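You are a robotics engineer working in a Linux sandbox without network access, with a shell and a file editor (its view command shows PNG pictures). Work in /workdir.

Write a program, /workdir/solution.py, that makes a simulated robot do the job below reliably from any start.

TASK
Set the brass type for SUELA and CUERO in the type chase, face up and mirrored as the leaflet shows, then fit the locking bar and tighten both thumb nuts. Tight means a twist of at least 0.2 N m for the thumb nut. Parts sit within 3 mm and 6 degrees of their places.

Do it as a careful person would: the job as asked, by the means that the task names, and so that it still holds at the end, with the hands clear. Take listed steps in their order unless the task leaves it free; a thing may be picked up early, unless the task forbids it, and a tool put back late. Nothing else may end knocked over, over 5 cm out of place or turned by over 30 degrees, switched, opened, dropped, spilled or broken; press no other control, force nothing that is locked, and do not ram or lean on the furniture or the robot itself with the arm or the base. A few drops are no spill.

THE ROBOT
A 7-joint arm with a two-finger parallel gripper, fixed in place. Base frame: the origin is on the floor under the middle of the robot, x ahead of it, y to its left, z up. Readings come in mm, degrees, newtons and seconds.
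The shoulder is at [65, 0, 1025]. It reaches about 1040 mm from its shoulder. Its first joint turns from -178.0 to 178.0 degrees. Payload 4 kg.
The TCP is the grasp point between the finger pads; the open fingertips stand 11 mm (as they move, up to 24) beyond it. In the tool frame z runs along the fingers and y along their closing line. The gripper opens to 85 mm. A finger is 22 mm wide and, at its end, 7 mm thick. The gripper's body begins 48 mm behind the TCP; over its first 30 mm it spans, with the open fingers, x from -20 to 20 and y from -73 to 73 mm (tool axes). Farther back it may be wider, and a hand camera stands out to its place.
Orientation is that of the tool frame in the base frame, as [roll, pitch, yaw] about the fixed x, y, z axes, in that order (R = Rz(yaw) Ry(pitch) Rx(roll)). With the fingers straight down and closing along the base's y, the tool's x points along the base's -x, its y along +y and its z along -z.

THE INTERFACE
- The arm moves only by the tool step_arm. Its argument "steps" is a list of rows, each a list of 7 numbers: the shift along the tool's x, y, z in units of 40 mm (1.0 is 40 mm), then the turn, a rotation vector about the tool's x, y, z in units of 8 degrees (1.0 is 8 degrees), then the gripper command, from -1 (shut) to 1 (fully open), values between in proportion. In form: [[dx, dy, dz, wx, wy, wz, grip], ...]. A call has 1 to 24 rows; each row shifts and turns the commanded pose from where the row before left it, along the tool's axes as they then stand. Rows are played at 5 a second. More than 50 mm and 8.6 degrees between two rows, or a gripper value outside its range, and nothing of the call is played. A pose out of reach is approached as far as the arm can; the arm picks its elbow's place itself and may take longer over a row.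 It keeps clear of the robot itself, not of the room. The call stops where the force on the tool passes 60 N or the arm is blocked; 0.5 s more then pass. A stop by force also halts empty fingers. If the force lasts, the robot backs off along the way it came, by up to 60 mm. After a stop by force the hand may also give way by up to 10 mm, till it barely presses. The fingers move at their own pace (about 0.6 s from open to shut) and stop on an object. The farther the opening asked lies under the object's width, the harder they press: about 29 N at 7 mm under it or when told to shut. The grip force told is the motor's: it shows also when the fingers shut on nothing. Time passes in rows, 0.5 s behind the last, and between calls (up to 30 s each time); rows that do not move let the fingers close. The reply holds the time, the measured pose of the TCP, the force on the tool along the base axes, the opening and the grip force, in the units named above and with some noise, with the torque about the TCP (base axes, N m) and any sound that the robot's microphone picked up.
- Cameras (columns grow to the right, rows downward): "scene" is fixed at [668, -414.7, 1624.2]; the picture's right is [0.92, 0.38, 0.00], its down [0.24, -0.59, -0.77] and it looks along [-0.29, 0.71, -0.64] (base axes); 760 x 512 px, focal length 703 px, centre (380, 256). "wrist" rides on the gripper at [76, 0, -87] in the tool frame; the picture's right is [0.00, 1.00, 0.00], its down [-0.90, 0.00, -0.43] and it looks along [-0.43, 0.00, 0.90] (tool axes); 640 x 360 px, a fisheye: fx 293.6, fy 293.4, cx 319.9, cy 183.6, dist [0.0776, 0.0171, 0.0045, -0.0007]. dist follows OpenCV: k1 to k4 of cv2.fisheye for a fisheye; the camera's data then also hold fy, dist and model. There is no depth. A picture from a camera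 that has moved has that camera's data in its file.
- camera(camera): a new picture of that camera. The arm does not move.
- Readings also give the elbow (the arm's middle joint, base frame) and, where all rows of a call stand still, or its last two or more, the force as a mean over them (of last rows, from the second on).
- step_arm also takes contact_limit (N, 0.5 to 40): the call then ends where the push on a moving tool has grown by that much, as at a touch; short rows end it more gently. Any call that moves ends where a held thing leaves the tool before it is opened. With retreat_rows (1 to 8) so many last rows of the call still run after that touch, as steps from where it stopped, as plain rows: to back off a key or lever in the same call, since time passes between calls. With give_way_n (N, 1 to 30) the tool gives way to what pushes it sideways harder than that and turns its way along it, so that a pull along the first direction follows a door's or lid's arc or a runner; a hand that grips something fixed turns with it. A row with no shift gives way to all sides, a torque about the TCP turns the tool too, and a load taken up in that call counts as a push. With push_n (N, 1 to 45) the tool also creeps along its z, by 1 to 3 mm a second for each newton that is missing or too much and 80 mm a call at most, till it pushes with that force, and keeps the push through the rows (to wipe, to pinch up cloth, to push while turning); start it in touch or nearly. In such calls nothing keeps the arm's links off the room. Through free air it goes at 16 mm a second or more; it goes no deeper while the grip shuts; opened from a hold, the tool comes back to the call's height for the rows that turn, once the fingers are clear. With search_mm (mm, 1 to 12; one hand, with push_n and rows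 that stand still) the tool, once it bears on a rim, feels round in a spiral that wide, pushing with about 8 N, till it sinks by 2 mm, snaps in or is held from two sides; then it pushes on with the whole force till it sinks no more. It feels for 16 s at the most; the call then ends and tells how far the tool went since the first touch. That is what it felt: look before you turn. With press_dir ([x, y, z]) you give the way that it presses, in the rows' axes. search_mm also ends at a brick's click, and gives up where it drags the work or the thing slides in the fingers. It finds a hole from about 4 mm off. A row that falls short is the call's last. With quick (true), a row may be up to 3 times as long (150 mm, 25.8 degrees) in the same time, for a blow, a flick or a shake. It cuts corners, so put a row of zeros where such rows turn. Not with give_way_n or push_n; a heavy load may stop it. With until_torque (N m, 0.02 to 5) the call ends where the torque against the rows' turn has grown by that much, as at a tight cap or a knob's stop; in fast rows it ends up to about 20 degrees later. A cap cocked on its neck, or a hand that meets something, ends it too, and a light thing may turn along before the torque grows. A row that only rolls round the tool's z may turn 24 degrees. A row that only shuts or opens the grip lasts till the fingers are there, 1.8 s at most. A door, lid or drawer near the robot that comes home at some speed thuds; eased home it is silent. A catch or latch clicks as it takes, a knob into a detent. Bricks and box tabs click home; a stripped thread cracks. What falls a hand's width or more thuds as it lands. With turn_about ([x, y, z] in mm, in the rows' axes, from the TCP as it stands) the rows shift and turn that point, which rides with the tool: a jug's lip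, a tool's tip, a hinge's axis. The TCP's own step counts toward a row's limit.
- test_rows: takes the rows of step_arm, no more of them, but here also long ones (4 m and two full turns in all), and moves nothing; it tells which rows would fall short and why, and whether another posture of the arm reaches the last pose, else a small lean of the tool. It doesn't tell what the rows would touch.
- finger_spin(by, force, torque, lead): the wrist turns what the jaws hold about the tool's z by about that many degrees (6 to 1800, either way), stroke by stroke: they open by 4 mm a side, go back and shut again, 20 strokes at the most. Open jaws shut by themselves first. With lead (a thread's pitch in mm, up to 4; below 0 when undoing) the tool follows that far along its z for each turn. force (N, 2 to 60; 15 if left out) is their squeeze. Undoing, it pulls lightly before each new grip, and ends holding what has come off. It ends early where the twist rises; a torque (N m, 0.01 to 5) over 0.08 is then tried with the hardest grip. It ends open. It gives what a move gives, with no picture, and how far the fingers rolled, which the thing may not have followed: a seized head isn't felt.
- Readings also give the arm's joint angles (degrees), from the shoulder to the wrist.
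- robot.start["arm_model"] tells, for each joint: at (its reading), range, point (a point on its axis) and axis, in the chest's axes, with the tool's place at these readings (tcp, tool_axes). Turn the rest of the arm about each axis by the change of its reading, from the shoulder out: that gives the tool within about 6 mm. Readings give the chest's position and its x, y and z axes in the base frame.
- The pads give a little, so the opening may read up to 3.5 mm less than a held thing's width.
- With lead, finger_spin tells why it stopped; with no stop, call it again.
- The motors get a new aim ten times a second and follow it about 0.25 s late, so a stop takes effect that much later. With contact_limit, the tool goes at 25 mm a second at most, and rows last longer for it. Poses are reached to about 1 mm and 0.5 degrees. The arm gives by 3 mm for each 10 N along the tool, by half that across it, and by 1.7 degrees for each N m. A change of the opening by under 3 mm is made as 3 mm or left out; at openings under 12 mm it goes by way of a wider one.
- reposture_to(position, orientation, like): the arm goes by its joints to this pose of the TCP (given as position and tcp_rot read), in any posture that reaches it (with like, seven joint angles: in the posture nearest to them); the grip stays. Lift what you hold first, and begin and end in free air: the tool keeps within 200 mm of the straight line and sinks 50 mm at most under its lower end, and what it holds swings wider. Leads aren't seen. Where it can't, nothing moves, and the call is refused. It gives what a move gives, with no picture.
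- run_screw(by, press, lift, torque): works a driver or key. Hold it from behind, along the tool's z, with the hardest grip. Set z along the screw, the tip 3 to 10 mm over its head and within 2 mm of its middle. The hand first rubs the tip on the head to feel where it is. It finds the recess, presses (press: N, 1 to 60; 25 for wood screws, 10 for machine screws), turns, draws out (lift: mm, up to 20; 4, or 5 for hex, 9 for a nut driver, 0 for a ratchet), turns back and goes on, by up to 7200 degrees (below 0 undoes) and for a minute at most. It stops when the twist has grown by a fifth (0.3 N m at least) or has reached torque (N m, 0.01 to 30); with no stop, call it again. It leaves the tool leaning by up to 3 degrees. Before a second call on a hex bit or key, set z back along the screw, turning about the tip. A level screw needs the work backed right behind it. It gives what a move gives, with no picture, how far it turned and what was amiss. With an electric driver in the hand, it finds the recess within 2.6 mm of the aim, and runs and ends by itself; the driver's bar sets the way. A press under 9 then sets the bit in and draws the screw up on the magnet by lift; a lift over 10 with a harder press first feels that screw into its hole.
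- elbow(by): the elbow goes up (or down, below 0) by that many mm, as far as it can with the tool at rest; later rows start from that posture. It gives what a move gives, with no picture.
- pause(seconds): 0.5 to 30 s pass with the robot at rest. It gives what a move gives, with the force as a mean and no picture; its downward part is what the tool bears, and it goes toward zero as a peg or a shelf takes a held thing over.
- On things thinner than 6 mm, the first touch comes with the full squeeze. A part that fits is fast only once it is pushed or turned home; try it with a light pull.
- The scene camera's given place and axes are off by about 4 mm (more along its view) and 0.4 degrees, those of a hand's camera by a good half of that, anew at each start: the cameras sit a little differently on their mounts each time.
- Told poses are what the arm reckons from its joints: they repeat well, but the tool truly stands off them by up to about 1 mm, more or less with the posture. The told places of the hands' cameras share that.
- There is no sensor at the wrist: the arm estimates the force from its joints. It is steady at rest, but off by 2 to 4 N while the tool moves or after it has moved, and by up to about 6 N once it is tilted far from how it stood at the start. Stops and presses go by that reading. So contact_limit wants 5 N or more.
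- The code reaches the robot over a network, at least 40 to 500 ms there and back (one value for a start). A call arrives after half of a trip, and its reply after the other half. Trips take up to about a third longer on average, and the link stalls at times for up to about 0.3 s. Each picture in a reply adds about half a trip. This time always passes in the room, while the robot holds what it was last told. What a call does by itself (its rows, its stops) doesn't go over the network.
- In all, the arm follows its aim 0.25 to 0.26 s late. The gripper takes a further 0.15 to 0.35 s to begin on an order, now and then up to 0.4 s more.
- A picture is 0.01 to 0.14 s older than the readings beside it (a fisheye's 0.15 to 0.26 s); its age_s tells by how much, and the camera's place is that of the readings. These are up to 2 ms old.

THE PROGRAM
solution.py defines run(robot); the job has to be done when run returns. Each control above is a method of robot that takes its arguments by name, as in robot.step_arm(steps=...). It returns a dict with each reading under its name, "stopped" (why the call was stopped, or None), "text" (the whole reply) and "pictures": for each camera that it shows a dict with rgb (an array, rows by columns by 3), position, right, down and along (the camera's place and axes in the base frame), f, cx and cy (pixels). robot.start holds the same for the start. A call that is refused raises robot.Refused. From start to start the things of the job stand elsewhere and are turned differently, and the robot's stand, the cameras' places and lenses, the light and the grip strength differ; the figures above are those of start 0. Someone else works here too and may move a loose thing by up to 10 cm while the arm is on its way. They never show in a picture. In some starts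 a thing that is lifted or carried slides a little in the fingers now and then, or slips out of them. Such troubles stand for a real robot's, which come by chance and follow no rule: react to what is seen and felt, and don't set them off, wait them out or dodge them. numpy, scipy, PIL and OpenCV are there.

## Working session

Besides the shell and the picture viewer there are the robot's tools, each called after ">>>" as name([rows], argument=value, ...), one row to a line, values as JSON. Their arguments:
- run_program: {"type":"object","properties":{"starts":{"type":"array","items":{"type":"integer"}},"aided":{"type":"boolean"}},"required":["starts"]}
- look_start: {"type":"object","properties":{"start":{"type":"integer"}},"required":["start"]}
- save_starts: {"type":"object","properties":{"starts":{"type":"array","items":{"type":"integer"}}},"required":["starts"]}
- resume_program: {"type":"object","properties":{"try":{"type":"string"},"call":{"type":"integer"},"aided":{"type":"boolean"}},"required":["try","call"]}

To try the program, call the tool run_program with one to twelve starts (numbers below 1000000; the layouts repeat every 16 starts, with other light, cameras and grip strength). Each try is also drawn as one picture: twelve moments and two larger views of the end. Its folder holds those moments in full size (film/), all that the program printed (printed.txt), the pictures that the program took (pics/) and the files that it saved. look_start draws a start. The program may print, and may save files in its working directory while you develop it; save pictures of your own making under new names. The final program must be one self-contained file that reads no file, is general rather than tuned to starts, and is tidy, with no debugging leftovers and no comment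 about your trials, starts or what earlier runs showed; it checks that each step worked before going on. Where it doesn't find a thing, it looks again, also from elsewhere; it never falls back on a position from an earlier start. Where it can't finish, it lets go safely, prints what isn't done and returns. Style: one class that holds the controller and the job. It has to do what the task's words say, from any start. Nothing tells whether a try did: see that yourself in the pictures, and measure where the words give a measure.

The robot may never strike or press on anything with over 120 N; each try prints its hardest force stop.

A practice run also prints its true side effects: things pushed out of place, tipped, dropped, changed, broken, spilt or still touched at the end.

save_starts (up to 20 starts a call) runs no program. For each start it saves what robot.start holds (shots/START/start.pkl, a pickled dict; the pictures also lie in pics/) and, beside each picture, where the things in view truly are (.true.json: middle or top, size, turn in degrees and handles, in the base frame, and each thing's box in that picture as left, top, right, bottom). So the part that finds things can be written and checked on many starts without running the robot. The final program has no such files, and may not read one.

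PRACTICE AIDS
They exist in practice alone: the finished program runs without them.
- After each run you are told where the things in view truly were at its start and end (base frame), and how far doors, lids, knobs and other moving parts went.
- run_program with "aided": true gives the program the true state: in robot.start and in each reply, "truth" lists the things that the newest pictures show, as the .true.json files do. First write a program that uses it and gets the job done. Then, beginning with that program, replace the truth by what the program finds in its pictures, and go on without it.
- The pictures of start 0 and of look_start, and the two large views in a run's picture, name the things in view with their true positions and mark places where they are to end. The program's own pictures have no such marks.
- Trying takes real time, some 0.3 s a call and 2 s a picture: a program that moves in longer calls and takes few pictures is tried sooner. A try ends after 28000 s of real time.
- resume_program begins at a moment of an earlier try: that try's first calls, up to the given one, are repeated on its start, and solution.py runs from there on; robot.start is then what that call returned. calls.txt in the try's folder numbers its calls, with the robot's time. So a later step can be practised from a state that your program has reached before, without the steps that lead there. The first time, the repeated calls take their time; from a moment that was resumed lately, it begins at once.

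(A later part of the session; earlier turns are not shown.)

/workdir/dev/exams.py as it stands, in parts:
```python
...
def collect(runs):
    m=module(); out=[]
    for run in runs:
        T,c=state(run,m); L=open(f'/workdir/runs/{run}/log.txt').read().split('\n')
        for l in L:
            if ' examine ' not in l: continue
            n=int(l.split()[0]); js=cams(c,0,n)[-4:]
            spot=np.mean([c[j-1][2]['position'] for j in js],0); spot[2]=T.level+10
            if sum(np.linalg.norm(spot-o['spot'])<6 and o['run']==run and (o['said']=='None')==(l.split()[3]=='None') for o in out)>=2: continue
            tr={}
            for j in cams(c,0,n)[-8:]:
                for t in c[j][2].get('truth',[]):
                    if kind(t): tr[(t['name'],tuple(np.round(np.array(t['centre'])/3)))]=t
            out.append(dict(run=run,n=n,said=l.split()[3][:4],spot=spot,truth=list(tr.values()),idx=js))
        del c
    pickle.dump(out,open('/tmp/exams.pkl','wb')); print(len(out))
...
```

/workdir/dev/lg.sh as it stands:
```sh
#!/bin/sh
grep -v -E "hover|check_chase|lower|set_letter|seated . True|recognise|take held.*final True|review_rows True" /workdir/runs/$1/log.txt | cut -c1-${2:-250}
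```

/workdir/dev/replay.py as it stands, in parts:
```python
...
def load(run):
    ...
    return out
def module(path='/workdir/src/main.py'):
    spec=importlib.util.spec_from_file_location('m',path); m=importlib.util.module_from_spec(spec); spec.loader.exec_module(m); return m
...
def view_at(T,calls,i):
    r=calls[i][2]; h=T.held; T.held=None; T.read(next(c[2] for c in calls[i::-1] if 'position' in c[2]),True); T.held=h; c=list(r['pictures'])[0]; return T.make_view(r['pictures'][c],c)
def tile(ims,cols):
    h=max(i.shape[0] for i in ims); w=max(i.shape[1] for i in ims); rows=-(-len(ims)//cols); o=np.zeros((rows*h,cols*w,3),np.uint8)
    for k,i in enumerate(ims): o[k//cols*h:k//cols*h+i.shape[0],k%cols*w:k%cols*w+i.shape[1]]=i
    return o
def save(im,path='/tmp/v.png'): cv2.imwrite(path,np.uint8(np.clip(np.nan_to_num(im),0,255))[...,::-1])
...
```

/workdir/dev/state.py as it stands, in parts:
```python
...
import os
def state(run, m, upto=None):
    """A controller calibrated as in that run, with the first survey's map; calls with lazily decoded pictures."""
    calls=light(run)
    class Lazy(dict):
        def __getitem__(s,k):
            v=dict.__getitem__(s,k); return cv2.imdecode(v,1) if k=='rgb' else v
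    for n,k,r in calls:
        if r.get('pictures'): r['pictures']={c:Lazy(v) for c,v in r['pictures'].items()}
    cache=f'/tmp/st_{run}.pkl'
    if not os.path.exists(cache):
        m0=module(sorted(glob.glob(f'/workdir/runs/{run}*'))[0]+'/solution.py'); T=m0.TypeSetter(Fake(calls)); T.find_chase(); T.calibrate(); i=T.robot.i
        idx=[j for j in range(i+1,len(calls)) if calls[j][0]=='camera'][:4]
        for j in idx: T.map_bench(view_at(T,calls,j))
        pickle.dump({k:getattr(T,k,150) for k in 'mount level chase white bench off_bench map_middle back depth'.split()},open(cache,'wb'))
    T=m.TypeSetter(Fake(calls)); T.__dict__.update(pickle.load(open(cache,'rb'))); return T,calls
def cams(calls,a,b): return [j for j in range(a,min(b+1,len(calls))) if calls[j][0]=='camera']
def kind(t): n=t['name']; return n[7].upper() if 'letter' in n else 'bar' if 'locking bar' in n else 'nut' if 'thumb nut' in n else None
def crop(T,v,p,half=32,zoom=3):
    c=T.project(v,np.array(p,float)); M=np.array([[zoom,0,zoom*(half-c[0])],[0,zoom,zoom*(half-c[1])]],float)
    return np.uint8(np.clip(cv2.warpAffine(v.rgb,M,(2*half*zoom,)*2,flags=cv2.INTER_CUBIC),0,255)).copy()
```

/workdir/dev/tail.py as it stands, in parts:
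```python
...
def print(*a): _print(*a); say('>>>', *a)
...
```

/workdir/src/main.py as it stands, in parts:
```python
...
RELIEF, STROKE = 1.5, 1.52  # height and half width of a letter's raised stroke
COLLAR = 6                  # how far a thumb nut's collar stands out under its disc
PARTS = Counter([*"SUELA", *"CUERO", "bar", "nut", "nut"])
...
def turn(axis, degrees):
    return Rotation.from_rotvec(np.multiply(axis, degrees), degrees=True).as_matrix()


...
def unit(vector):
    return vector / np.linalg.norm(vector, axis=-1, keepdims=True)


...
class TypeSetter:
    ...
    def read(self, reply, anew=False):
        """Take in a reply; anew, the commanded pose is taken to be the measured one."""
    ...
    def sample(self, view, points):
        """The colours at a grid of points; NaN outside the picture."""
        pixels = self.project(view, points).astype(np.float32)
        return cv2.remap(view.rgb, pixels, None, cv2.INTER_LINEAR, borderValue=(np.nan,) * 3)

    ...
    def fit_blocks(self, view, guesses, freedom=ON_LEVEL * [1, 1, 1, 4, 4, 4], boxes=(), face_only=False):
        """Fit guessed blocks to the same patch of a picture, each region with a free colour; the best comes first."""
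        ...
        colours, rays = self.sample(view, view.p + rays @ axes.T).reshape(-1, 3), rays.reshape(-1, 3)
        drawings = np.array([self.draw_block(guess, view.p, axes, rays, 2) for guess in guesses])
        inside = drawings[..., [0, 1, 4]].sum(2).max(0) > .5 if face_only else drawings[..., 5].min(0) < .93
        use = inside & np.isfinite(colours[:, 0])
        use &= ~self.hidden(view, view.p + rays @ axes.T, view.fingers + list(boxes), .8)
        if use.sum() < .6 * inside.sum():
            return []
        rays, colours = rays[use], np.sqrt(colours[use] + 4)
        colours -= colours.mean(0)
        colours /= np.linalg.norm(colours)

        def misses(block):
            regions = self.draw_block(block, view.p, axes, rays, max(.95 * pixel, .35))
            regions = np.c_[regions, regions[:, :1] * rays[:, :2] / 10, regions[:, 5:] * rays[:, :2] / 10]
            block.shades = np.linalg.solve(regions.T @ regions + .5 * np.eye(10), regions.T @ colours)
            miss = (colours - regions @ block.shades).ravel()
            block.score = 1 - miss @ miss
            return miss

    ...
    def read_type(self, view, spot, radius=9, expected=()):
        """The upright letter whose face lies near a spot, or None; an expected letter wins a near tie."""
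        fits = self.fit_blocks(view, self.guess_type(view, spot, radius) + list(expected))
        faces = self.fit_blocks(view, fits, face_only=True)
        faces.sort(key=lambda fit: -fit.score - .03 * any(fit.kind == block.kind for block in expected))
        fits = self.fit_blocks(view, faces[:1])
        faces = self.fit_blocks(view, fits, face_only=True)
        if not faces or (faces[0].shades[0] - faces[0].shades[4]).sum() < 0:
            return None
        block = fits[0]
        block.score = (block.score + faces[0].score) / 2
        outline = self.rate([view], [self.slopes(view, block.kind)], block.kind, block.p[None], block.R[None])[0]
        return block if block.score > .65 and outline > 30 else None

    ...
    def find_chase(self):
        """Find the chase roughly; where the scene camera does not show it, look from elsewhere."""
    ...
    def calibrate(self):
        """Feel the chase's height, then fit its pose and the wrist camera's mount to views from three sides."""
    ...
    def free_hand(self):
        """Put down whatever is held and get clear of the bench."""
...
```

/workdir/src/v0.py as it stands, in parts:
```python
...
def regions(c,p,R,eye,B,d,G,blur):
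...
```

>>> run_program(starts=[24,26,16,17,19,28,29,22], aided=true)

```text
start 24: the program ran to its end; ended at 2426 s after 1266 calls; force stops 0; side effects: none; picture: runs/028_start24/film.png
truly, at the start (base frame, mm): letter s type middle [660.0, 6.0, 752.0], turned -166.0 degrees; letter u type middle [432.0, 365.0, 752.0], turned 64.0 degrees; letter e type middle [565.0, 85.0, 752.0], turned -157.0 degrees; letter l type middle [414.0, 312.0, 752.0], turned 35.0 degrees; letter a type middle [608.0, 141.0, 752.0], turned 151.0 degrees; letter c type middle [577.0, 455.0, 752.0], turned -12.0 degrees; letter u type middle [678.0, 84.0, 752.0], turned 88.0 degrees; letter e type middle [567.0, 575.0, 752.0], turned -176.0 degrees; letter r type middle [576.0, 37.0, 752.0], turned 67.0 degrees; letter o type middle [464.0, 485.0, 752.0], turned 135.0 degrees; locking bar middle [696.0, 581.0, 744.0], turned 84.0 degrees; thumb nut middle [688.0, 382.0, 747.0], turned -75.0 degrees; thumb nut middle [785.0, 40.0, 747.0], turned 106.0 degrees
truly, at the end (base frame, mm): letter s type middle [634.0, 277.0, 764.0], turned -90.0 degrees; letter u type middle [596.0, 293.0, 764.0], turned -90.0 degrees; letter e type middle [634.0, 309.0, 764.0], turned -90.0 degrees; letter l type middle [634.0, 323.0, 764.0], turned -90.0 degrees; letter a type middle [634.0, 341.0, 764.0], turned -90.0 degrees; letter c type middle [596.0, 276.0, 764.0], turned -90.0 degrees; letter u type middle [634.0, 293.0, 764.0], turned -90.0 degrees; letter e type middle [596.0, 309.0, 764.0], turned -90.0 degrees; letter r type middle [596.0, 324.0, 764.0], turned -90.0 degrees; letter o type middle [447.0, 469.0, 750.0], turned 135.0 degrees; locking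 bar middle [696.0, 581.0, 744.0], turned 84.0 degrees; thumb nut middle [688.0, 382.0, 747.0], turned -75.0 degrees; type chase middle [572.0, 310.0, 760.0], turned -90.0 degrees; letter m type middle [630.0, 490.0, 752.0], turned -96.0 degrees; leaflet middle [874.0, 312.0, 873.0], turned -93.0 degrees; letter t type middle [510.0, 70.0, 752.0], turned -80.0 degrees
Trouble: E slipped out of the fingers
Trouble: C slipped out of the fingers
Trouble: stopped in row 1: the held thing left the tool; the commanded pose is now the measured one
Trouble: C slipped out of the fingers
Trouble: O slipped out of the fingers
Trouble: not found: O
Trouble: not found: O
Trouble: not found: O
Trouble: not found: O
Trouble: not found: O
Trouble: not found: O
Not done: O of CUERO, the locking bar, a thumb nut, a thumb nut

start 26: the program ran to its end; ended at 2233 s after 1147 calls; force stops 0; side effects: none; picture: runs/028_start26/film.png
truly, at the start (base frame, mm): letter s type middle [453.0, 339.0, 752.0], turned -141.0 degrees; letter u type middle [191.0, 502.0, 752.0], turned -129.0 degrees; letter e type middle [506.0, 142.0, 752.0], turned 149.0 degrees; letter l type middle [168.0, 673.0, 752.0], turned -137.0 degrees; letter a type middle [482.0, 242.0, 752.0], turned -34.0 degrees; letter c type middle [368.0, 549.0, 752.0], turned -138.0 degrees; letter u type middle [313.0, 232.0, 752.0], turned 70.0 degrees; letter e type middle [149.0, 444.0, 752.0], turned 148.0 degrees; letter r type middle [352.0, 174.0, 752.0], turned 83.0 degrees; letter o type middle [144.0, 546.0, 752.0], turned -28.0 degrees; locking bar middle [445.0, 520.0, 744.0], turned -44.0 degrees; thumb nut middle [281.0, 628.0, 747.0], turned 163.0 degrees; thumb nut middle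 [250.0, 267.0, 747.0], turned 120.0 degrees; letter m type middle [240.0, 580.0, 752.0], turned -51.0 degrees; type chase middle [327.0, 412.0, 760.0], turned -45.0 degrees; letter t type middle [453.0, 198.0, 752.0], turned -35.0 degrees
truly, at the end (base frame, mm): letter s type middle [393.0, 429.0, 764.0], turned 138.0 degrees; letter u type middle [356.0, 412.0, 764.0], turned -42.0 degrees; letter e type middle [344.0, 422.0, 764.0], turned -42.0 degrees; letter l type middle [360.0, 460.0, 764.0], turned -42.0 degrees; letter a type middle [348.0, 471.0, 764.0], turned -43.0 degrees; letter c type middle [368.0, 400.0, 764.0], turned -42.0 degrees; letter u type middle [382.0, 440.0, 764.0], turned -42.0 degrees; letter e type middle [370.0, 450.0, 764.0], turned -42.0 degrees; letter r type middle [333.0, 432.0, 764.0], turned -43.0 degrees; letter o type middle [320.0, 444.0, 764.0], turned 137.0 degrees; locking bar middle [356.0, 437.0, 763.0], turned -43.0 degrees; thumb nut middle [415.0, 383.0, 775.0], turned 111.0 degrees; thumb nut middle [297.0, 491.0, 775.0], turned 39.0 degrees; type chase middle [327.0, 405.0, 760.0], turned -42.0 degrees; letter m type middle [240.0, 580.0, 752.0], turned -51.0 degrees; leaflet middle [596.0, 585.0, 873.0], turned -40.0 degrees
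Trouble: the fingers missed E
Trouble: L slipped out of the fingers
Trouble: E slipped out of the fingers
Trouble: stopped in row 1: the held thing left the tool; the commanded pose is now the measured one
Trouble: L slipped out of the fingers
Trouble: stopped in row 1: the held thing left the tool; the commanded pose is now the measured one
Trouble: nut slipped out of the fingers
Trouble: nut slipped out of the fingers
The job is done.

start 16: the program ran to its end; ended at 1683 s after 963 calls; force stops 0; side effects: none; picture: runs/028_start16/film.png
truly, at the start (base frame, mm): letter s type middle [574.0, 483.0, 752.0], turned 168.0 degrees; letter u type middle [308.0, 806.0, 752.0], turned 86.0 degrees; letter e type middle [291.0, 390.0, 752.0], turned 78.0 degrees; letter l type middle [258.0, 618.0, 752.0], turned -124.0 degrees; letter a type middle [472.0, 340.0, 752.0], turned -30.0 degrees; letter c type middle [258.0, 729.0, 752.0], turned -94.0 degrees; letter u type middle [604.0, 401.0, 752.0], turned 29.0 degrees; letter e type middle [214.0, 574.0, 752.0], turned -117.0 degrees; letter r type middle [255.0, 425.0, 752.0], turned -8.0 degrees; letter o type middle [197.0, 526.0, 752.0], turned 90.0 degrees; locking bar middle [436.0, 658.0, 744.0], turned -18.0 degrees; thumb nut middle [88.0, 608.0, 747.0], turned 54.0 degrees; thumb nut middle [450.0, 247.0, 747.0], turned 152.0 degrees; type chase middle [362.0, 518.0, 760.0], turned -45.0 degrees; letter t type middle [488.0, 304.0, 752.0], turned -35.0 degrees; letter m type middle [276.0, 686.0, 752.0], turned -51.0 degrees
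truly, at the end (base frame, mm): letter s type middle [429.0, 538.0, 764.0], turned 135.0 degrees; letter u type middle [391.0, 523.0, 764.0], turned -45.0 degrees; letter e type middle [407.0, 561.0, 764.0], turned -45.0 degrees; letter l type middle [397.0, 571.0, 764.0], turned -44.0 degrees; letter a type middle [385.0, 583.0, 764.0], turned -44.0 degrees; letter c type middle [403.0, 511.0, 764.0], turned -45.0 degrees; letter u type middle [418.0, 550.0, 764.0], turned -45.0 degrees; letter e type middle [380.0, 534.0, 764.0], turned -45.0 degrees; letter r type middle [370.0, 545.0, 764.0], turned -45.0 degrees; letter o type middle [357.0, 558.0, 764.0], turned 135.0 degrees; locking bar middle [393.0, 548.0, 763.0], turned -45.0 degrees; thumb nut middle [449.0, 492.0, 775.0], turned -3.0 degrees; thumb nut middle [336.0, 605.0, 775.0], turned 152.0 degrees; type chase middle [363.0, 518.0, 760.0], turned -45.0 degrees; letter m type middle [276.0, 686.0, 752.0], turned -51.0 degrees; leaflet middle [554.0, 791.0, 873.0], turned -45.0 degrees
Trouble: the fingers missed L
Trouble: U slipped out of the fingers
Trouble: E slipped out of the fingers
The job is done.

start 17: the program ran to its end; ended at 1254 s after 650 calls; force stops 0; side effects: none; picture: runs/028_start17/film.png
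truly, at the start (base frame, mm): letter s type middle [558.0, 442.0, 752.0], turned 138.0 degrees; letter u type middle [129.0, 484.0, 752.0], turned -126.0 degrees; letter e type middle [468.0, 617.0, 752.0], turned 3.0 degrees; letter l type middle [229.0, 621.0, 752.0], turned -142.0 degrees; letter a type middle [563.0, 362.0, 752.0], turned -111.0 degrees; letter c type middle [331.0, 634.0, 752.0], turned -70.0 degrees; letter u type middle [503.0, 374.0, 752.0], turned 50.0 degrees; letter e type middle [298.0, 333.0, 752.0], turned -82.0 degrees; letter r type middle [548.0, 278.0, 752.0], turned -93.0 degrees; letter o type middle [234.0, 539.0, 752.0], turned -29.0 degrees; locking bar middle [450.0, 525.0, 744.0], turned -46.0 degrees; thumb nut middle [185.0, 464.0, 747.0], turned 166.0 degrees; thumb nut middle [389.0, 270.0, 747.0], turned -17.0 degrees; letter t type middle [488.0, 233.0, 752.0], turned -35.0 degrees; type chase middle [362.0, 447.0, 760.0], turned -45.0 degrees; heel lift middle [619.0, 206.0, 744.0], turned -10.0 degrees
truly, at the end (base frame, mm): letter s type middle [429.0, 468.0, 764.0], turned -45.0 degrees; letter u type middle [417.0, 479.0, 764.0], turned -45.0 degrees; letter e type middle [380.0, 463.0, 764.0], turned -45.0 degrees; letter l type middle [397.0, 500.0, 764.0], turned -45.0 degrees; letter a type middle [384.0, 512.0, 764.0], turned -45.0 degrees; letter c type middle [403.0, 440.0, 764.0], turned -45.0 degrees; letter u type middle [390.0, 452.0, 764.0], turned -45.0 degrees; letter e type middle [407.0, 490.0, 764.0], turned -45.0 degrees; letter r type middle [369.0, 473.0, 764.0], turned -45.0 degrees; letter o type middle [357.0, 486.0, 764.0], turned 135.0 degrees; locking bar middle [392.0, 478.0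, 763.0], turned -45.0 degrees; thumb nut middle [336.0, 534.0, 775.0], turned 127.0 degrees; thumb nut middle [449.0, 421.0, 775.0], turned -21.0 degrees; type chase middle [362.0, 447.0, 760.0], turned -45.0 degrees; letter m type middle [276.0, 615.0, 752.0], turned -51.0 degrees; leaflet middle [585.0, 690.0, 873.0], turned -47.0 degrees
Trouble: S is not where it was seen
The job is done.

start 19: the program ran to its end; ended at 1894 s after 1004 calls; force stops 0; side effects: none; picture: runs/028_start19/film.png
truly, at the start (base frame, mm): letter s type middle [511.0, 130.0, 752.0], turned 129.0 degrees; letter u type middle [287.0, 255.0, 752.0], turned -89.0 degrees; letter e type middle [559.0, 246.0, 752.0], turned -44.0 degrees; letter l type middle [423.0, 470.0, 752.0], turned -146.0 degrees; letter a type middle [667.0, 329.0, 752.0], turned 24.0 degrees; letter c type middle [388.0, 490.0, 752.0], turned -155.0 degrees; letter u type middle [796.0, 230.0, 752.0], turned 105.0 degrees; letter e type middle [221.0, 370.0, 752.0], turned 119.0 degrees; letter r type middle [391.0, 157.0, 752.0], turned 85.0 degrees; letter o type middle [277.0, 390.0, 752.0], turned 116.0 degrees; locking bar middle [548.0, 427.0, 744.0], turned -26.0 degrees; thumb nut middle [302.0, 438.0, 747.0], turned 7.0 degrees; thumb nut middle [594.0, 148.0, 747.0], turned -16.0 degrees; letter t type middle [559.0, 92.0, 752.0], turned -35.0 degrees; heel lift middle [690.0, 64.0, 744.0], turned -10.0 degrees; heel lift middle [688.0, -50.0, 744.0], turned -115.0 degrees
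truly, at the end (base frame, mm): letter s type middle [500.0, 327.0, 764.0], turned 135.0 degrees; letter u type middle [488.0, 338.0, 764.0], turned -45.0 degrees; letter e type middle [477.0, 349.0, 764.0], turned -45.0 degrees; letter l type middle [467.0, 359.0, 764.0], turned -45.0 degrees; letter a type middle [456.0, 370.0, 764.0], turned -45.0 degrees; letter c type middle [473.0, 299.0, 764.0], turned -45.0 degrees; letter u type middle [461.0, 311.0, 764.0], turned -45.0 degrees; letter e type middle [450.0, 322.0, 764.0], turned -45.0 degrees; letter r type middle [440.0, 333.0, 764.0], turned -45.0 degrees; letter o type middle [427.0, 346.0, 764.0], turned 135.0 degrees; locking bar middle [463.0, 336.0, 763.0], turned -45.0 degrees; thumb nut middle [519.0, 280.0, 775.0], turned -10.0 degrees; thumb nut middle [406.0, 393.0, 775.0], turned -19.0 degrees; type chase middle [433.0, 306.0, 760.0], turned -45.0 degrees; letter m type middle [346.0, 474.0, 752.0], turned -51.0 degrees; leaflet middle [634.0, 569.0, 873.0], turned -44.0 degrees
Trouble: the views of the chase disagree
Trouble: the views of the chase disagree
Trouble: L slipped out of the fingers
Trouble: U is not where it was seen
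Trouble: the nut does not go onto its stud
The job is done.

start 28: the program ran to its end; ended at 1204 s after 749 calls; force stops 0; side effects: none; picture: runs/028_start28/film.png
truly, at the start (base frame, mm): letter s type middle [442.0, 310.0, 752.0], turned -123.0 degrees; letter u type middle [293.0, 567.0, 752.0], turned -52.0 degrees; letter e type middle [363.0, 264.0, 752.0], turned -75.0 degrees; letter l type middle [324.0, 650.0, 752.0], turned -22.0 degrees; letter a type middle [244.0, 530.0, 752.0], turned -173.0 degrees; letter c type middle [163.0, 477.0, 752.0], turned -63.0 degrees; letter u type middle [502.0, 392.0, 752.0], turned -179.0 degrees; letter e type middle [178.0, 600.0, 752.0], turned 41.0 degrees; letter r type middle [709.0, 325.0, 752.0], turned -48.0 degrees; letter o type middle [130.0, 553.0, 752.0], turned -110.0 degrees; locking bar middle [536.0, 448.0, 744.0], turned -46.0 degrees; thumb nut middle [286.0, 705.0, 747.0], turned -102.0 degrees; thumb nut middle [647.0, 356.0, 747.0], turned -111.0 degrees; type chase middle [362.0, 447.0, 760.0], turned -45.0 degrees; letter m type middle [276.0, 615.0, 752.0], turned -51.0 degrees; letter t type middle [488.0, 233.0, 752.0], turned -35.0 degrees
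truly, at the end (base frame, mm): letter s type middle [428.0, 463.0, 764.0], turned 133.0 degrees; letter u type middle [417.0, 474.0, 764.0], turned -47.0 degrees; letter e type middle [407.0, 486.0, 764.0], turned -47.0 degrees; letter l type middle [398.0, 496.0, 764.0], turned -47.0 degrees; letter a type middle [386.0, 508.0, 764.0], turned -47.0 degrees; letter c type middle [401.0, 436.0, 764.0], turned -47.0 degrees; letter u type middle [389.0, 448.0, 764.0], turned -47.0 degrees; letter e type middle [379.0, 460.0, 764.0], turned -47.0 degrees; letter r type middle [369.0, 471.0, 764.0], turned -47.0 degrees; letter o type middle [356.0, 484.0, 764.0], turned -47.0 degrees; locking bar middle [392.0, 474.0, 763.0], turned -46.0 degrees; thumb nut middle [337.0, 532.0, 775.0], turned -141.0 degrees; thumb nut middle [447.0, 415.0, 775.0], turned -117.0 degrees; type chase middle [361.0, 445.0, 760.0], turned -47.0 degrees; letter m type middle [276.0, 615.0, 752.0], turned -51.0 degrees; leaflet middle [539.0, 665.0, 873.0], turned -45.0 degrees
Trouble: R is not seated
The job is done.

start 29: the program ran to its end; ended at 1216 s after 635 calls; force stops 0; side effects: none; picture: runs/028_start29/film.png
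truly, at the start (base frame, mm): letter s type middle [594.0, 80.0, 752.0], turned 156.0 degrees; letter u type middle [523.0, 369.0, 752.0], turned 39.0 degrees; letter e type middle [481.0, 141.0, 752.0], turned -156.0 degrees; letter l type middle [309.0, 376.0, 752.0], turned 157.0 degrees; letter a type middle [368.0, 105.0, 752.0], turned -103.0 degrees; letter c type middle [201.0, 266.0, 752.0], turned 64.0 degrees; letter u type middle [552.0, 136.0, 752.0], turned -6.0 degrees; letter e type middle [394.0, 489.0, 752.0], turned -128.0 degrees; letter r type middle [637.0, 193.0, 752.0], turned -106.0 degrees; letter o type middle [307.0, 170.0, 752.0], turned 8.0 degrees; locking bar middle [435.0, 399.0, 744.0], turned -46.0 degrees; thumb nut middle [287.0, 484.0, 747.0], turned -122.0 degrees; thumb nut middle [593.0, 284.0, 747.0], turned -156.0 degrees; letter t type middle [523.0, 57.0, 752.0], turned -35.0 degrees; heel lift middle [655.0, 29.0, 744.0], turned -10.0 degrees; heel lift middle [652.0, -86.0, 744.0], turned -115.0 degrees
truly, at the end (base frame, mm): letter s type middle [464.0, 291.0, 764.0], turned -45.0 degrees; letter u type middle [426.0, 275.0, 764.0], turned -46.0 degrees; letter e type middle [441.0, 313.0, 764.0], turned -45.0 degrees; letter l type middle [432.0, 323.0, 764.0], turned -45.0 degrees; letter a type middle [419.0, 335.0, 764.0], turned -46.0 degrees; letter c type middle [437.0, 263.0, 764.0], turned -45.0 degrees; letter u type middle [453.0, 302.0, 764.0], turned -45.0 degrees; letter e type middle [415.0, 286.0, 764.0], turned -46.0 degrees; letter r type middle [404.0, 297.0, 764.0], turned -46.0 degrees; letter o type middle [392.0, 309.0, 764.0], turned 135.0 degrees; locking bar middle [428.0, 301.0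, 763.0], turned -45.0 degrees; thumb nut middle [371.0, 357.0, 775.0], turned 178.0 degrees; thumb nut middle [484.0, 244.0, 775.0], turned -175.0 degrees; type chase middle [397.0, 270.0, 760.0], turned -45.0 degrees; letter m type middle [311.0, 438.0, 752.0], turned -51.0 degrees; leaflet middle [590.0, 544.0, 873.0], turned -45.0 degrees
The job is done.

start 22: the program ran to its end; ended at 1344 s after 660 calls; force stops 0; side effects: none; picture: runs/028_start22/film.png
truly, at the start (base frame, mm): letter s type middle [288.0, 322.0, 752.0], turned -16.0 degrees; letter u type middle [499.0, 531.0, 752.0], turned 88.0 degrees; letter e type middle [325.0, 270.0, 752.0], turned 38.0 degrees; letter l type middle [237.0, 569.0, 752.0], turned 88.0 degrees; letter a type middle [449.0, 329.0, 752.0], turned -55.0 degrees; letter c type middle [184.0, 567.0, 752.0], turned 79.0 degrees; letter u type middle [580.0, 321.0, 752.0], turned -98.0 degrees; letter e type middle [217.0, 668.0, 752.0], turned 114.0 degrees; letter r type middle [546.0, 395.0, 752.0], turned 70.0 degrees; letter o type middle [352.0, 632.0, 752.0], turned 158.0 degrees; locking bar middle [443.0, 525.0, 744.0], turned -44.0 degrees; thumb nut middle [174.0, 478.0, 747.0], turned 25.0 degrees; thumb nut middle [429.0, 263.0, 747.0], turned -114.0 degrees; type chase middle [362.0, 447.0, 760.0], turned -45.0 degrees; letter m type middle [276.0, 615.0, 752.0], turned -51.0 degrees
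truly, at the end (base frame, mm): letter s type middle [429.0, 468.0, 764.0], turned 135.0 degrees; letter u type middle [391.0, 452.0, 764.0], turned -45.0 degrees; letter e type middle [380.0, 463.0, 764.0], turned -45.0 degrees; letter l type middle [397.0, 500.0, 764.0], turned -45.0 degrees; letter a type middle [385.0, 512.0, 764.0], turned -45.0 degrees; letter c type middle [403.0, 440.0, 764.0], turned -45.0 degrees; letter u type middle [418.0, 479.0, 764.0], turned -45.0 degrees; letter e type middle [406.0, 490.0, 764.0], turned -45.0 degrees; letter r type middle [369.0, 474.0, 764.0], turned -45.0 degrees; letter o type middle [357.0, 486.0, 764.0], turned -45.0 degrees; locking bar middle [393.0, 478.0, 763.0], turned -45.0 degrees; thumb nut middle [449.0, 421.0, 775.0], turned -28.0 degrees; thumb nut middle [336.0, 534.0, 775.0], turned -121.0 degrees; type chase middle [362.0, 447.0, 760.0], turned -45.0 degrees; letter m type middle [276.0, 615.0, 752.0], turned -51.0 degrees; leaflet middle [592.0, 645.0, 873.0], turned -48.0 degrees
The job is done.
```

```bash
cd /workdir; sh dev/lg.sh 028_start24 230 | grep -v stroke | head -62
```

```text
28 t41 calibrate chase[614.85 309.74 749.4 ] y-90.1 s0.95 level 739.9 mount [ 2.24  0.37 -1.72 -0.4  -0.17  0.01]
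41 t68 survey A1.95 S1.93 E1.93 R1.93 U1.91 U1.91 C1.91 O1.89 T1.89 nut1.88 M1.86 L1.83 E1.79 nut1.65 bar1.42 missing []
   !104 step_arm [588.0, 158.0, 831.3] 0.0 stopped in row 4: the held thing left the tool; the commanded pose is now the measured one
>>> Trouble: E slipped out of the fingers
128 t241 survey A1.95 nut1.93 R1.93 U1.91 C1.90 O1.88 T1.88 M1.86 L1.82 E1.81 E1.74 nut1.68 bar1.42 missing []
145 t268 examine L[418.34 109.45 750.66] y69.7 s117.78 (err [   4.3 -202.5   -1.3] 35) stands False z [-0.94  0.35  0.02]
151 t285 take held [ 0.58 -0.   25.51] final False lean [ 0.51 -0.26 -0.82] open 14.4 F 38.5 J [ 37.  43. -13. 139. 105.  44.   8.]
159 t300 park L[659.64  54.85 751.4 ] y7.7 (err [ 245.6 -257.1   -0.6] -27) z [-0.  0.  1.] lean [-0.11  0.8  -0.59] J [-34.  80. -55.  48.   4.  82. 106.]
178 t330 examine E[659.45  54.51 751.4 ] y8.0 (err [-0.6 -0.5 -0.6] 0) stands True z [0. 0. 1.]
   !270 step_arm [594.9, 289.2, 832.6] 0.0 stopped in row 7: the held thing left the tool; the commanded pose is now the measured one
>>> Trouble: C slipped out of the fingers
   !271 step_arm [594.4, 288.9, 857.4] 0.0 stopped in row 1: the held thing left the tool; the commanded pose is now the measured one
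>>> Trouble: stopped in row 1: the held thing left the tool; the commanded pose is now the measured one
297 t549 survey nut1.93 R1.93 U1.90 O1.90 T1.88 M1.85 E1.81 nut1.65 bar1.39 missing ['C']
297 t549 suspects C[522.92 191.87 747.48] y-174.8 s69.13 (err [ 0.9 -0.1 -0.5] -99)
312 t579 examine L[522.45 191.35 749.15] y-87.5 s130.96 (err [-111.6 -131.6  -14.9] 3) stands False z [-0.06  0.99  0.1 ]
318 t592 take held [ 1.33 -0.   25.59] final False lean [ 0.04 -0.57 -0.82] open 20.2 F 39.2 J [46. 59. 12. 74. 19. 69. 45.]
326 t607 park L[539.64 454.85 751.4 ] y-90.5 (err [-94.4 131.9 -12.6] -1) z [ 0. -0.  1.] lean [ 0.01  0.75 -0.66] J [ -2.  62. -45.  91. -24.  20.  94.]
343 t635 examine C[539.92 454.89 751.4 ] y90.7 (err [-0.1 -0.1 -0.6] 1) stands True z [0. 0. 1.]
358 t672 survey Cinf nut1.93 R1.93 U1.90 O1.90 T1.89 M1.86 E1.81 nut1.68 bar1.49 missing []
   !374 reposture_to [596.2, 288.9, 832.4] 0.0 stopped: the held thing left the tool; the commanded pose is now the measured one
>>> Trouble: C slipped out of the fingers
400 t757 survey R1.93 U1.91 nut1.90 O1.89 T1.88 M1.86 E1.79 nut1.68 bar1.44 missing ['C']
400 t757 suspects C[596.38 291.75 766.48] y84.3 s65.96 (err [ 0.4 -0.2 -0.5] 179)
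415 t787 examine C[595.61 291.97 766.84] y84.5 s77.20 (err [-0.4 -0.  -0.2] 180) stands False z [ 0.5  -0.03  0.86]
421 t800 take held [-0.08  0.   19.15] final False lean [-0.   -0.02 -1.  ] open 16.6 F 39.3 J [ 22.  57. -15.  66.  16.  60. 136.]
429 t813 park C[499.64 214.85 751.4 ] y57.1 (err [-0.4 -0.1 -0.6] -180) z [-0. -0.  1.] lean [ 0.42 -0.27 -0.86] J [ 62.  38.  25. 110.  29.  30.  79.]
444 t836 examine C[500.07 214.28 751.4 ] y-122.2 (err [ 0.1 -0.7 -0.6] 1) stands True z [0. 0. 1.]
459 t872 survey Cinf nut1.93 R1.93 U1.91 O1.90 T1.88 M1.86 E1.81 nut1.68 bar1.44 missing []
526 t981 take held [ 1.86 -0.   20.58] final False lean [-0.02  0.34 -0.94] open 14.4 F 38.8 J [ 40.  70.  -5.  40. -13.  58.  57.]
534 t995 park E[499.64 414.85 751.4 ] y-157.2 (err [-1.4 -0.1 -0.6] -0) z [-0. -0.  1.] lean [-0.13  0.31 -0.94] J [ 24.  50. -15.  76. -10.  52.  85.]
   !594 step_arm [461.6, 486.5, 831.0] 0.0 stopped in row 4: the held thing left the tool; the commanded pose is now the measured one
>>> Trouble: O slipped out of the fingers
620 t1159 survey nut1.90 T1.89 M1.86 R1.70 nut1.68 bar1.41 missing ['O']
635 t1189 examine A[446.72 469.09 751.4 ] y-46.5 (err [-187.3  128.1  -12.6] 44) stands True z [0. 0. 1.]
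635 t1189 suspects C[450.17 466.19 752.53] y129.3 s22.20 (err [-145.8  190.2  -11.5] -141) C[596.94 341.31 752.06] y117.0 s7.37 (err [  0.9  65.3 -11.9] -153)
650 t1220 examine None
667 t1247 examine None
716 t1339 survey Ainf M1.95 T1.94 nut1.94 nut1.82 bar1.41 missing ['O']
716 t1339 suspects 
>>> Trouble: not found: O
750 t1414 survey T1.88 nut1.88 M1.86 R1.69 nut1.68 bar1.39 missing ['O']
765 t1444 examine A[446.77 469.16 751.4 ] y133.5 (err [-187.2  128.2  -12.6] -136) stands True z [0. 0. 1.]
765 t1444 suspects 
814 t1543 survey Ainf nut1.96 M1.95 T1.94 nut1.79 bar1.43 missing ['O']
814 t1543 suspects 
>>> Trouble: not found: O
848 t1620 survey nut1.91 T1.88 M1.85 A1.75 nut1.73 bar1.43 missing ['O']
848 t1620 suspects C[444.41 472.34 742.31] y62.4 s20.29 (err [-151.6  196.3  -21.7] 152)
863 t1652 examine None
912 t1745 survey M1.95 nut1.94 T1.93 nut1.79 A1.75 bar1.43 missing ['O']
912 t1745 suspects 
>>> Trouble: not found: O
946 t1815 survey nut1.90 T1.88 M1.86 R1.72 nut1.68 bar1.41 missing ['O']
961 t1842 examine A[446.88 469.03 751.4 ] y-46.6 (err [-187.1  128.   -12.6] 43) stands True z [0. 0. 1.]
961 t1842 suspects 
1010 t1930 survey Ainf M1.95 T1.94 nut1.90 nut1.79 bar1.41 missing ['O']
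1010 t1930 suspects 
>>> Trouble: not found: O
1044 t1999 survey T1.89 M1.85 nut1.85 R1.70 nut1.68 bar1.38 missing ['O']
1059 t2025 examine A[446.81 469.1  751.4 ] y133.2 (err [-187.2  128.1  -12.6] -137) stands True z [0. 0. 1.]
1059 t2025 suspects C[449.61 465.52 756.52] y-148.9 s18.51 (err [-146.4  189.5   -7.5] -59) C[596.91 341.54 751.03] y87.4 s7.27 (err [  0.9  65.5 -13. ] 177)
```

```bash
cd /workdir; sed -n '/^620 t1159/,/^650 t1220/p' runs/028_start24/log.txt | cut -c1-200; cat > /tmp/c.py <<'E'
import sys,time; sys.path.insert(0,'dev')
from state import *
m=module()
T,c=state('028_start24',m); ims=[]
p=np.array([447,469,750])
for j in cams(c,600,650):
    v=view_at(T,c,j); 
    tt=[t for t in c[j][2]['truth'] if kind(t)=='O']
    if tt: ims.append(crop(T,v,p,32,4)); t=tt[0]
print(t)
save(tile(ims,6))
E
python3 /tmp/c.py
```

```text
620 t1159 survey nut1.90 T1.89 M1.86 R1.70 nut1.68 bar1.41 missing ['O']
635 t1189 recognise A[447.43 469.19 751.4 ] y-46.5 s0.90 (err [-186.6  128.2  -12.6] 44)
635 t1189 recognise A[446.6  468.97 751.4 ] y-45.0 s0.73 (err [-187.4  128.   -12.6] 45)
635 t1189 recognise A[445.96 468.83 751.4 ] y-46.0 s0.78 (err [-188.   127.8  -12.6] 44)
635 t1189 recognise A[446.9  469.36 751.4 ] y133.9 s0.84 (err [-187.1  128.4  -12.6] -136)
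635 t1189 examine A[446.72 469.09 751.4 ] y-46.5 (err [-187.3  128.1  -12.6] 44) stands True z [0. 0. 1.]
635 t1189 suspects C[450.17 466.19 752.53] y129.3 s22.20 (err [-145.8  190.2  -11.5] -141) C[596.94 341.31 752.06] y117.0 s7.37 (err [  0.9  65.3 -11.9] -153)
650 t1220 examine None
{'name': 'letter o type', 'centre': [447.0, 469.0, 750.0], 'size': [18.0, 20.0, 23.0], 'yaw': 135.0, 'tilt': 90, 'foot_top_z': [740.0, 760.0]}
```

View /tmp/v.png

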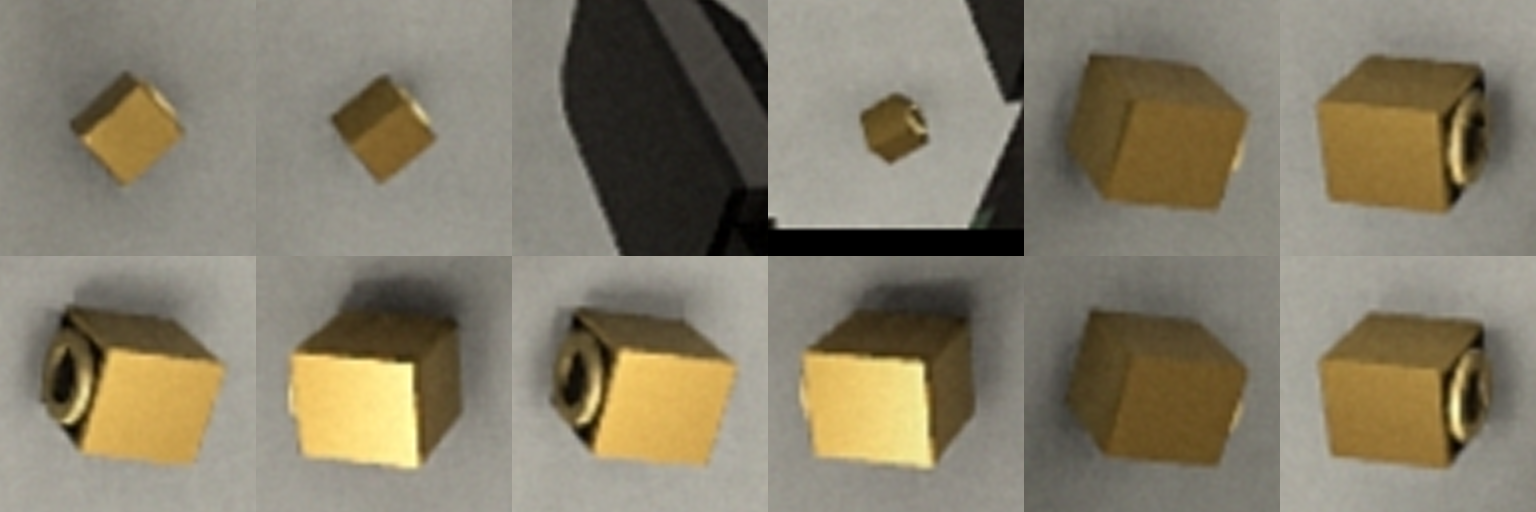

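```bash
cd /workdir; python3 - <<'E'
s=open('src/main.py').read()
a='''        colours -= colours.mean(0)
        colours /= np.linalg.norm(colours)
'''
b='''        mean = colours.mean(0)
        spread = np.linalg.norm(colours - mean)
        colours = (colours - mean) / spread
'''
assert a in s; s=s.replace(a,b)
a='''            block.shades = np.linalg.solve(regions.T @ regions + .5 * np.eye(10), regions.T @ colours)
            miss = (colours - regions @ block.shades).ravel()
            block.score = 1 - miss @ miss
'''
b='''            shades = np.linalg.solve(regions.T @ regions + .5 * np.eye(10), regions.T @ colours)
            miss = (colours - regions @ shades).ravel()
            block.score, block.contrast = 1 - miss @ miss, spread * (shades[0] - shades[4]) / mean
'''
assert a in s; s=s.replace(a,b)
s=s.replace("(faces[0].shades[0] - faces[0].shades[4]).sum() < 0","faces[0].contrast[0] < -9")
s=s.replace("        block.score = (block.score + faces[0].score) / 2\n","        block.score = (block.score + faces[0].score) / 2; block.contrast=faces[0].contrast\n")
open('/tmp/main_c.py','w').write(s)
E
cat > /tmp/c.py <<'E'
import sys,time,random; sys.path.insert(0,'dev')
from state import *
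m=module('/tmp/main_c.py'); random.seed(0); out=[]
for run in sys.argv[2:]:
    T,c=state(run,m); up=[]; down=[]
    for j in cams(c,30,len(c)):
        if 'wrist' not in c[j][2]['pictures']: continue
        for t in c[j][2]['truth']:
            if kind(t) in m.WIDTH and t['centre'][2]<756:
                (up if t['tilt']==0 else down).append((j,t))
    for lab,l,n in (('up',up,45),('down',down,45)):
        for j,t in random.sample(l,min(n,len(l))):
            v=view_at(T,c,j); p=np.array(t['centre'],float); p[2]=T.level+23
            if m.unit(v.p-p)[2]<.55: continue
            r=T.read_type(v,p)
            if r: out.append((run,j,lab,kind(t),r.kind,r.score,r.contrast,np.linalg.norm(v.p-p),np.linalg.norm((r.p-p)[:2])))
pickle.dump(out,open(sys.argv[1],'wb'))
E
python3 /tmp/c.py /tmp/c1.pkl 028_start24 028_start26 028_start16 028_start19 027_start2 027_start10 028_start22 & python3 /tmp/c.py /tmp/c2.pkl 027_start8 025_start1 025_start12 026_start6 028_start17 028_start28 028_start29 027_start14; wait
python3 - <<'E'
import pickle,numpy as np
np.set_printoptions(suppress=True,precision=2,linewidth=200)
o=pickle.load(open('/tmp/c1.pkl','rb'))+pickle.load(open('/tmp/c2.pkl','rb'))
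good=[x for x in o if x[2]=='up' and x[3]==x[4]]; bad=[x for x in o if x[2]=='down']; mis=[x for x in o if x[2]=='up' and x[3]!=x[4]]
for n,l in (('good',good),('blank',bad),('misread',mis)):
    print(n,len(l)); print(np.percentile([[*x[6],x[5]] for x in l],[0,1,5,25,50,75,95,100],axis=0).T)
for x in sorted(bad,key=lambda x:-x[6][0])[:8]: print(x)
for x in sorted(good,key=lambda x:x[6][0])[:8]: print(x)
for x in mis: print(x)
E
```

```text
Traceback (most recent call last):
  File "/tmp/c.py", line 5, in <module>
    T,c=state(run,m); up=[]; down=[]
        ~~~~~^^^^^^^
  File "/workdir/dev/state.py", line 14, in state
    m0=module(sorted(glob.glob(f'/workdir/runs/{run}*'))[0]+'/solution.py'); T=m0.TypeSetter(Fake(calls)); T.find_chase(); T.calibrate(); i=T.robot.i
                                                                                                                           ~~~~~~~~~~~^^
  File "/workdir/runs/028_start19/solution.py", line 1465, in g
    r = f(T, *a, **k); say(f"{getattr(T.robot, 'n', 0)} t{T.reply['t']:.0f} {name}", after(T, a, r)); return r
  File "/workdir/runs/028_start19/solution.py", line 792, in calibrate
    raise RuntimeError("the views of the chase disagree")
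RuntimeError: the views of the chase disagree
Traceback (most recent call last):
  File "<stdin>", line 3, in <module>
FileNotFoundError: [Errno 2] No such file or directory: '/tmp/c1.pkl'
```

```bash
cd /workdir; python3 - <<'E'
s=open('dev/state.py').read()
s=s.replace("T.find_chase(); T.calibrate(); i=T.robot.i","calibrated(T); i=T.robot.i")
s=s.replace("def state(","""def calibrated(T):
    while True:
        try: T.find_chase(); T.calibrate(); return
        except RuntimeError: T.free_hand()
def state(""")
open('dev/state.py','w').write(s)
E
python3 /tmp/c.py /tmp/c1.pkl 028_start24 028_start26 028_start16 028_start19 027_start2 027_start10 028_start22 
cat > /tmp/d.py <<'E'
import pickle,numpy as np
np.set_printoptions(suppress=True,precision=2,linewidth=200,legacy='1.25')
o=pickle.load(open('/tmp/c1.pkl','rb'))+pickle.load(open('/tmp/c2.pkl','rb'))
good=[x for x in o if x[2]=='up' and x[3]==x[4]]; bad=[x for x in o if x[2]=='down']; mis=[x for x in o if x[2]=='up' and x[3]!=x[4]]
for n,l in (('good',good),('blank',bad),('misread',mis)):
    print(n,len(l)); print(np.percentile([[*x[6],x[5]] for x in l],[0,1,5,25,50,75,95,100],axis=0).T)
f=lambda x:print(*x[:5],np.r_[x[5],x[6],x[7:]])
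for x in sorted(bad,key=lambda x:-x[6][0])[:8]: f(x)
for x in sorted(good,key=lambda x:x[6][0])[:8]: f(x)
for x in mis: f(x)
E
python3 /tmp/d.py
```

```text
good 230
[[0.28 0.35 0.4  0.51 0.57 0.66 0.74 0.83]
 [0.3  0.37 0.45 0.57 0.62 0.7  0.77 0.89]
 [0.32 0.41 0.46 0.55 0.61 0.69 0.78 1.  ]
 [0.71 0.82 0.88 0.93 0.95 0.96 0.97 0.97]]
blank 70
[[-0.01 -0.01 -0.    0.02  0.02  0.04  0.05  0.17]
 [-0.04 -0.02 -0.01  0.01  0.02  0.04  0.05  0.16]
 [-0.23 -0.1  -0.04  0.    0.01  0.03  0.06  0.24]
 [ 0.66  0.66  0.7   0.76  0.82  0.86  0.92  0.95]]
misread 3
[[0.03 0.03 0.04 0.11 0.19 0.34 0.47 0.5 ]
 [0.04 0.04 0.05 0.11 0.18 0.38 0.54 0.59]
 [0.05 0.05 0.06 0.11 0.16 0.37 0.54 0.58]
 [0.66 0.67 0.67 0.7  0.73 0.8  0.86 0.87]]
026_start6 275 down U T [  0.7    0.17   0.16   0.1  172.15   3.62]
027_start2 118 down E T [  0.9    0.08   0.13   0.24 537.11   2.71]
026_start6 278 down U R [  0.91   0.06   0.05   0.03 192.85   0.98]
026_start6 283 down U R [  0.94   0.05   0.05   0.03 192.13   1.5 ]
028_start19 313 down L E [  0.79   0.05   0.05   0.03 193.09   1.8 ]
028_start16 482 down E E [  0.81   0.05   0.05   0.06 297.28   5.16]
026_start6 309 down U A [  0.8    0.05   0.04   0.01 192.63   0.79]
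028_start19 296 down L E [  0.85   0.05   0.04   0.02 254.3    1.99]
028_start17 79 up E E [  0.91   0.28   0.3    0.32 466.89   3.78]
028_start22 43 up O O [  0.92   0.31   0.34   0.41 523.28   2.88]
027_start10 234 up O O [  0.91   0.34   0.37   0.44 465.32   1.  ]
028_start16 152 up O O [  0.94   0.37   0.39   0.48 525.24   0.95]
028_start26 548 up O O [  0.91   0.38   0.38   0.46 459.72   2.79]
027_start10 139 up O O [  0.91   0.38   0.39   0.46 465.62   0.75]
027_start10 363 up C C [  0.92   0.39   0.41   0.46 468.14   2.65]
027_start8 76 up A A [  0.93   0.39   0.43   0.43 400.58   3.59]
028_start22 303 up O L [  0.66   0.5    0.59   0.58 184.2    2.44]
026_start6 83 up E T [  0.73   0.03   0.04   0.05 263.14   1.2 ]
028_start29 55 up E L [  0.87   0.19   0.18   0.16 537.48   3.38]
```

```bash
cd /workdir; python3 - <<'E'
s=open('src/main.py').read()
def rep(a,b):
    global s
    assert s.count(a)==1,(s.count(a),a); s=s.replace(a,b)
rep('''        colours -= colours.mean(0)
        colours /= np.linalg.norm(colours)
''','''        mean = colours.mean(0)
        spread = np.linalg.norm(colours - mean)
        colours = (colours - mean) / spread
''')
rep('''            block.shades = np.linalg.solve(regions.T @ regions + .5 * np.eye(10), regions.T @ colours)
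            miss = (colours - regions @ block.shades).ravel()
            block.score = 1 - miss @ miss
''','''            shades = np.linalg.solve(regions.T @ regions + .5 * np.eye(10), regions.T @ colours)
            miss = (colours - regions @ shades).ravel()
            block.score, block.contrast = 1 - miss @ miss, np.mean(spread * (shades[0] - shades[4]) / mean)
''')
rep("(faces[0].shades[0] - faces[0].shades[4]).sum() < 0","faces[0].contrast < LEAST_CONTRAST")
rep('''COLLAR = 6 ''','''LEAST_CONTRAST = .22        # of the stroke against the ground of the face; a blank side has less
COLLAR = 6 ''')
open('src/main.py','w').write(s)
E
cat > /tmp/c.py <<'E'
import sys,time,random; sys.path.insert(0,'dev')
from state import *
m=module()
for run in sys.argv[1:]:
    T,c=state(run,m); a=[];b=[]
    for l in open(f'runs/{run}/log.txt'):
        w=l.split()
        if len(w)>4 and w[2] in('seated','recognise') and w[3][0] in m.WIDTH and w[3]!='None':
            j=int(w[0]); v=view_at(T,c,j); tt=[t for t in c[j][2]['truth'] if kind(t)==w[3][0] and t['tilt']==0 and (t['centre'][2]>760)==(w[2]=='seated')]
            if not tt: continue
            t=min(tt,key=lambda t:np.linalg.norm(np.subtract(t['centre'],T.p)[:2]))
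            f=T.fit_blocks(v,[m.Record(kind=kind(t),p=np.array(t['centre'])-[0,0,.5],R=m.turn(m.Z,t['yaw']))],face_only=True)
            if f: (a if w[2]=='seated' else b).append((round(float(f[0].contrast),2),kind(t),round(float(f[0].score),2)))
    print(run,'seated',sorted(a)[:3],'close',sorted(b)[:3],flush=True)
E
python3 /tmp/c.py 028_start24 028_start26 028_start16 028_start19 027_start2 027_start10 028_start22 026_start10 026_start9 > /tmp/o1.txt & python3 /tmp/c.py 027_start8 025_start1 025_start12 026_start6 028_start17 028_start28 028_start29 027_start14 026_start7; wait; cat /tmp/o1.txt
```

```text
027_start8 seated [(0.5, 'U', 0.9), (0.52, 'C', 0.97), (0.53, 'L', 0.91)] close [(0.42, 'U', 0.96), (0.51, 'C', 0.95), (0.51, 'E', 0.89)]
025_start1 seated [(0.6, 'U', 0.89), (0.61, 'A', 0.82), (0.61, 'L', 0.9)] close [(0.52, 'A', 0.88), (0.57, 'L', 0.91), (0.61, 'O', 0.93)]
025_start12 seated [(0.31, 'C', 0.77), (0.32, 'C', 0.74), (0.38, 'C', 0.73)] close [(0.45, 'S', 0.87), (0.52, 'O', 0.87), (0.54, 'L', 0.94)]
026_start6 seated [(0.48, 'L', 0.88), (0.51, 'A', 0.84), (0.54, 'E', 0.91)] close [(0.44, 'L', 0.93), (0.49, 'R', 0.93), (0.51, 'C', 0.84)]
028_start17 seated [(0.49, 'L', 0.95), (0.52, 'C', 0.95), (0.52, 'E', 0.95)] close [(0.47, 'U', 0.91), (0.55, 'E', 0.95), (0.55, 'S', 0.96)]
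028_start28 seated [(0.58, 'R', 0.85), (0.61, 'C', 0.91), (0.62, 'E', 0.96)] close [(0.47, 'U', 0.93), (0.55, 'O', 0.87), (0.56, 'S', 0.95)]
028_start29 seated [(0.55, 'L', 0.9), (0.57, 'U', 0.89), (0.58, 'A', 0.91)] close [(0.48, 'R', 0.9), (0.52, 'E', 0.91), (0.56, 'A', 0.93)]
027_start14 seated [(0.6, 'U', 0.84), (0.65, 'E', 0.93), (0.66, 'R', 0.89)] close [(0.51, 'L', 0.95), (0.62, 'E', 0.97), (0.63, 'E', 0.91)]
026_start7 seated [(0.54, 'U', 0.86), (0.58, 'U', 0.94), (0.6, 'A', 0.87)] close [(0.29, 'L', 0.9), (0.45, 'E', 0.85), (0.54, 'U', 0.94)]
028_start24 seated [(0.58, 'A', 0.76), (0.59, 'A', 0.8), (0.59, 'U', 0.88)] close [(0.6, 'C', 0.94), (0.6, 'C', 0.95), (0.61, 'U', 0.95)]
028_start26 seated [(0.55, 'C', 0.95), (0.56, 'E', 0.91), (0.57, 'L', 0.91)] close [(0.37, 'L', 0.8), (0.48, 'L', 0.97), (0.48, 'L', 0.97)]
028_start16 seated [(0.51, 'E', 0.91), (0.52, 'S', 0.85), (0.54, 'C', 0.96)] close [(0.37, 'L', 0.89), (0.43, 'O', 0.93), (0.51, 'U', 0.94)]
028_start19 seated [(0.45, 'L', 0.91), (0.58, 'E', 0.91), (0.59, 'C', 0.95)] close [(0.4, 'U', 0.91), (0.41, 'U', 0.91), (0.58, 'R', 0.9)]
027_start2 seated [(0.47, 'L', 0.92), (0.49, 'C', 0.91), (0.5, 'U', 0.91)] close [(0.33, 'L', 0.87), (0.46, 'R', 0.85), (0.49, 'E', 0.95)]
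027_start10 seated [(0.53, 'E', 0.93), (0.54, 'E', 0.94), (0.55, 'E', 0.92)] close [(0.48, 'R', 0.89), (0.53, 'L', 0.85), (0.54, 'U', 0.96)]
028_start22 seated [(0.57, 'L', 0.88), (0.58, 'E', 0.91), (0.59, 'C', 0.9)] close [(0.41, 'L', 0.9), (0.51, 'R', 0.93), (0.52, 'A', 0.93)]
026_start10 seated [(0.54, 'C', 0.97), (0.54, 'E', 0.96), (0.54, 'L', 0.93)] close [(0.35, 'U', 0.89), (0.49, 'L', 0.81), (0.54, 'S', 0.84)]
026_start9 seated [(0.47, 'E', 0.92), (0.51, 'L', 0.89), (0.52, 'U', 0.88)] close [(0.27, 'L', 0.86), (0.37, 'O', 0.86), (0.43, 'E', 0.94)]
```

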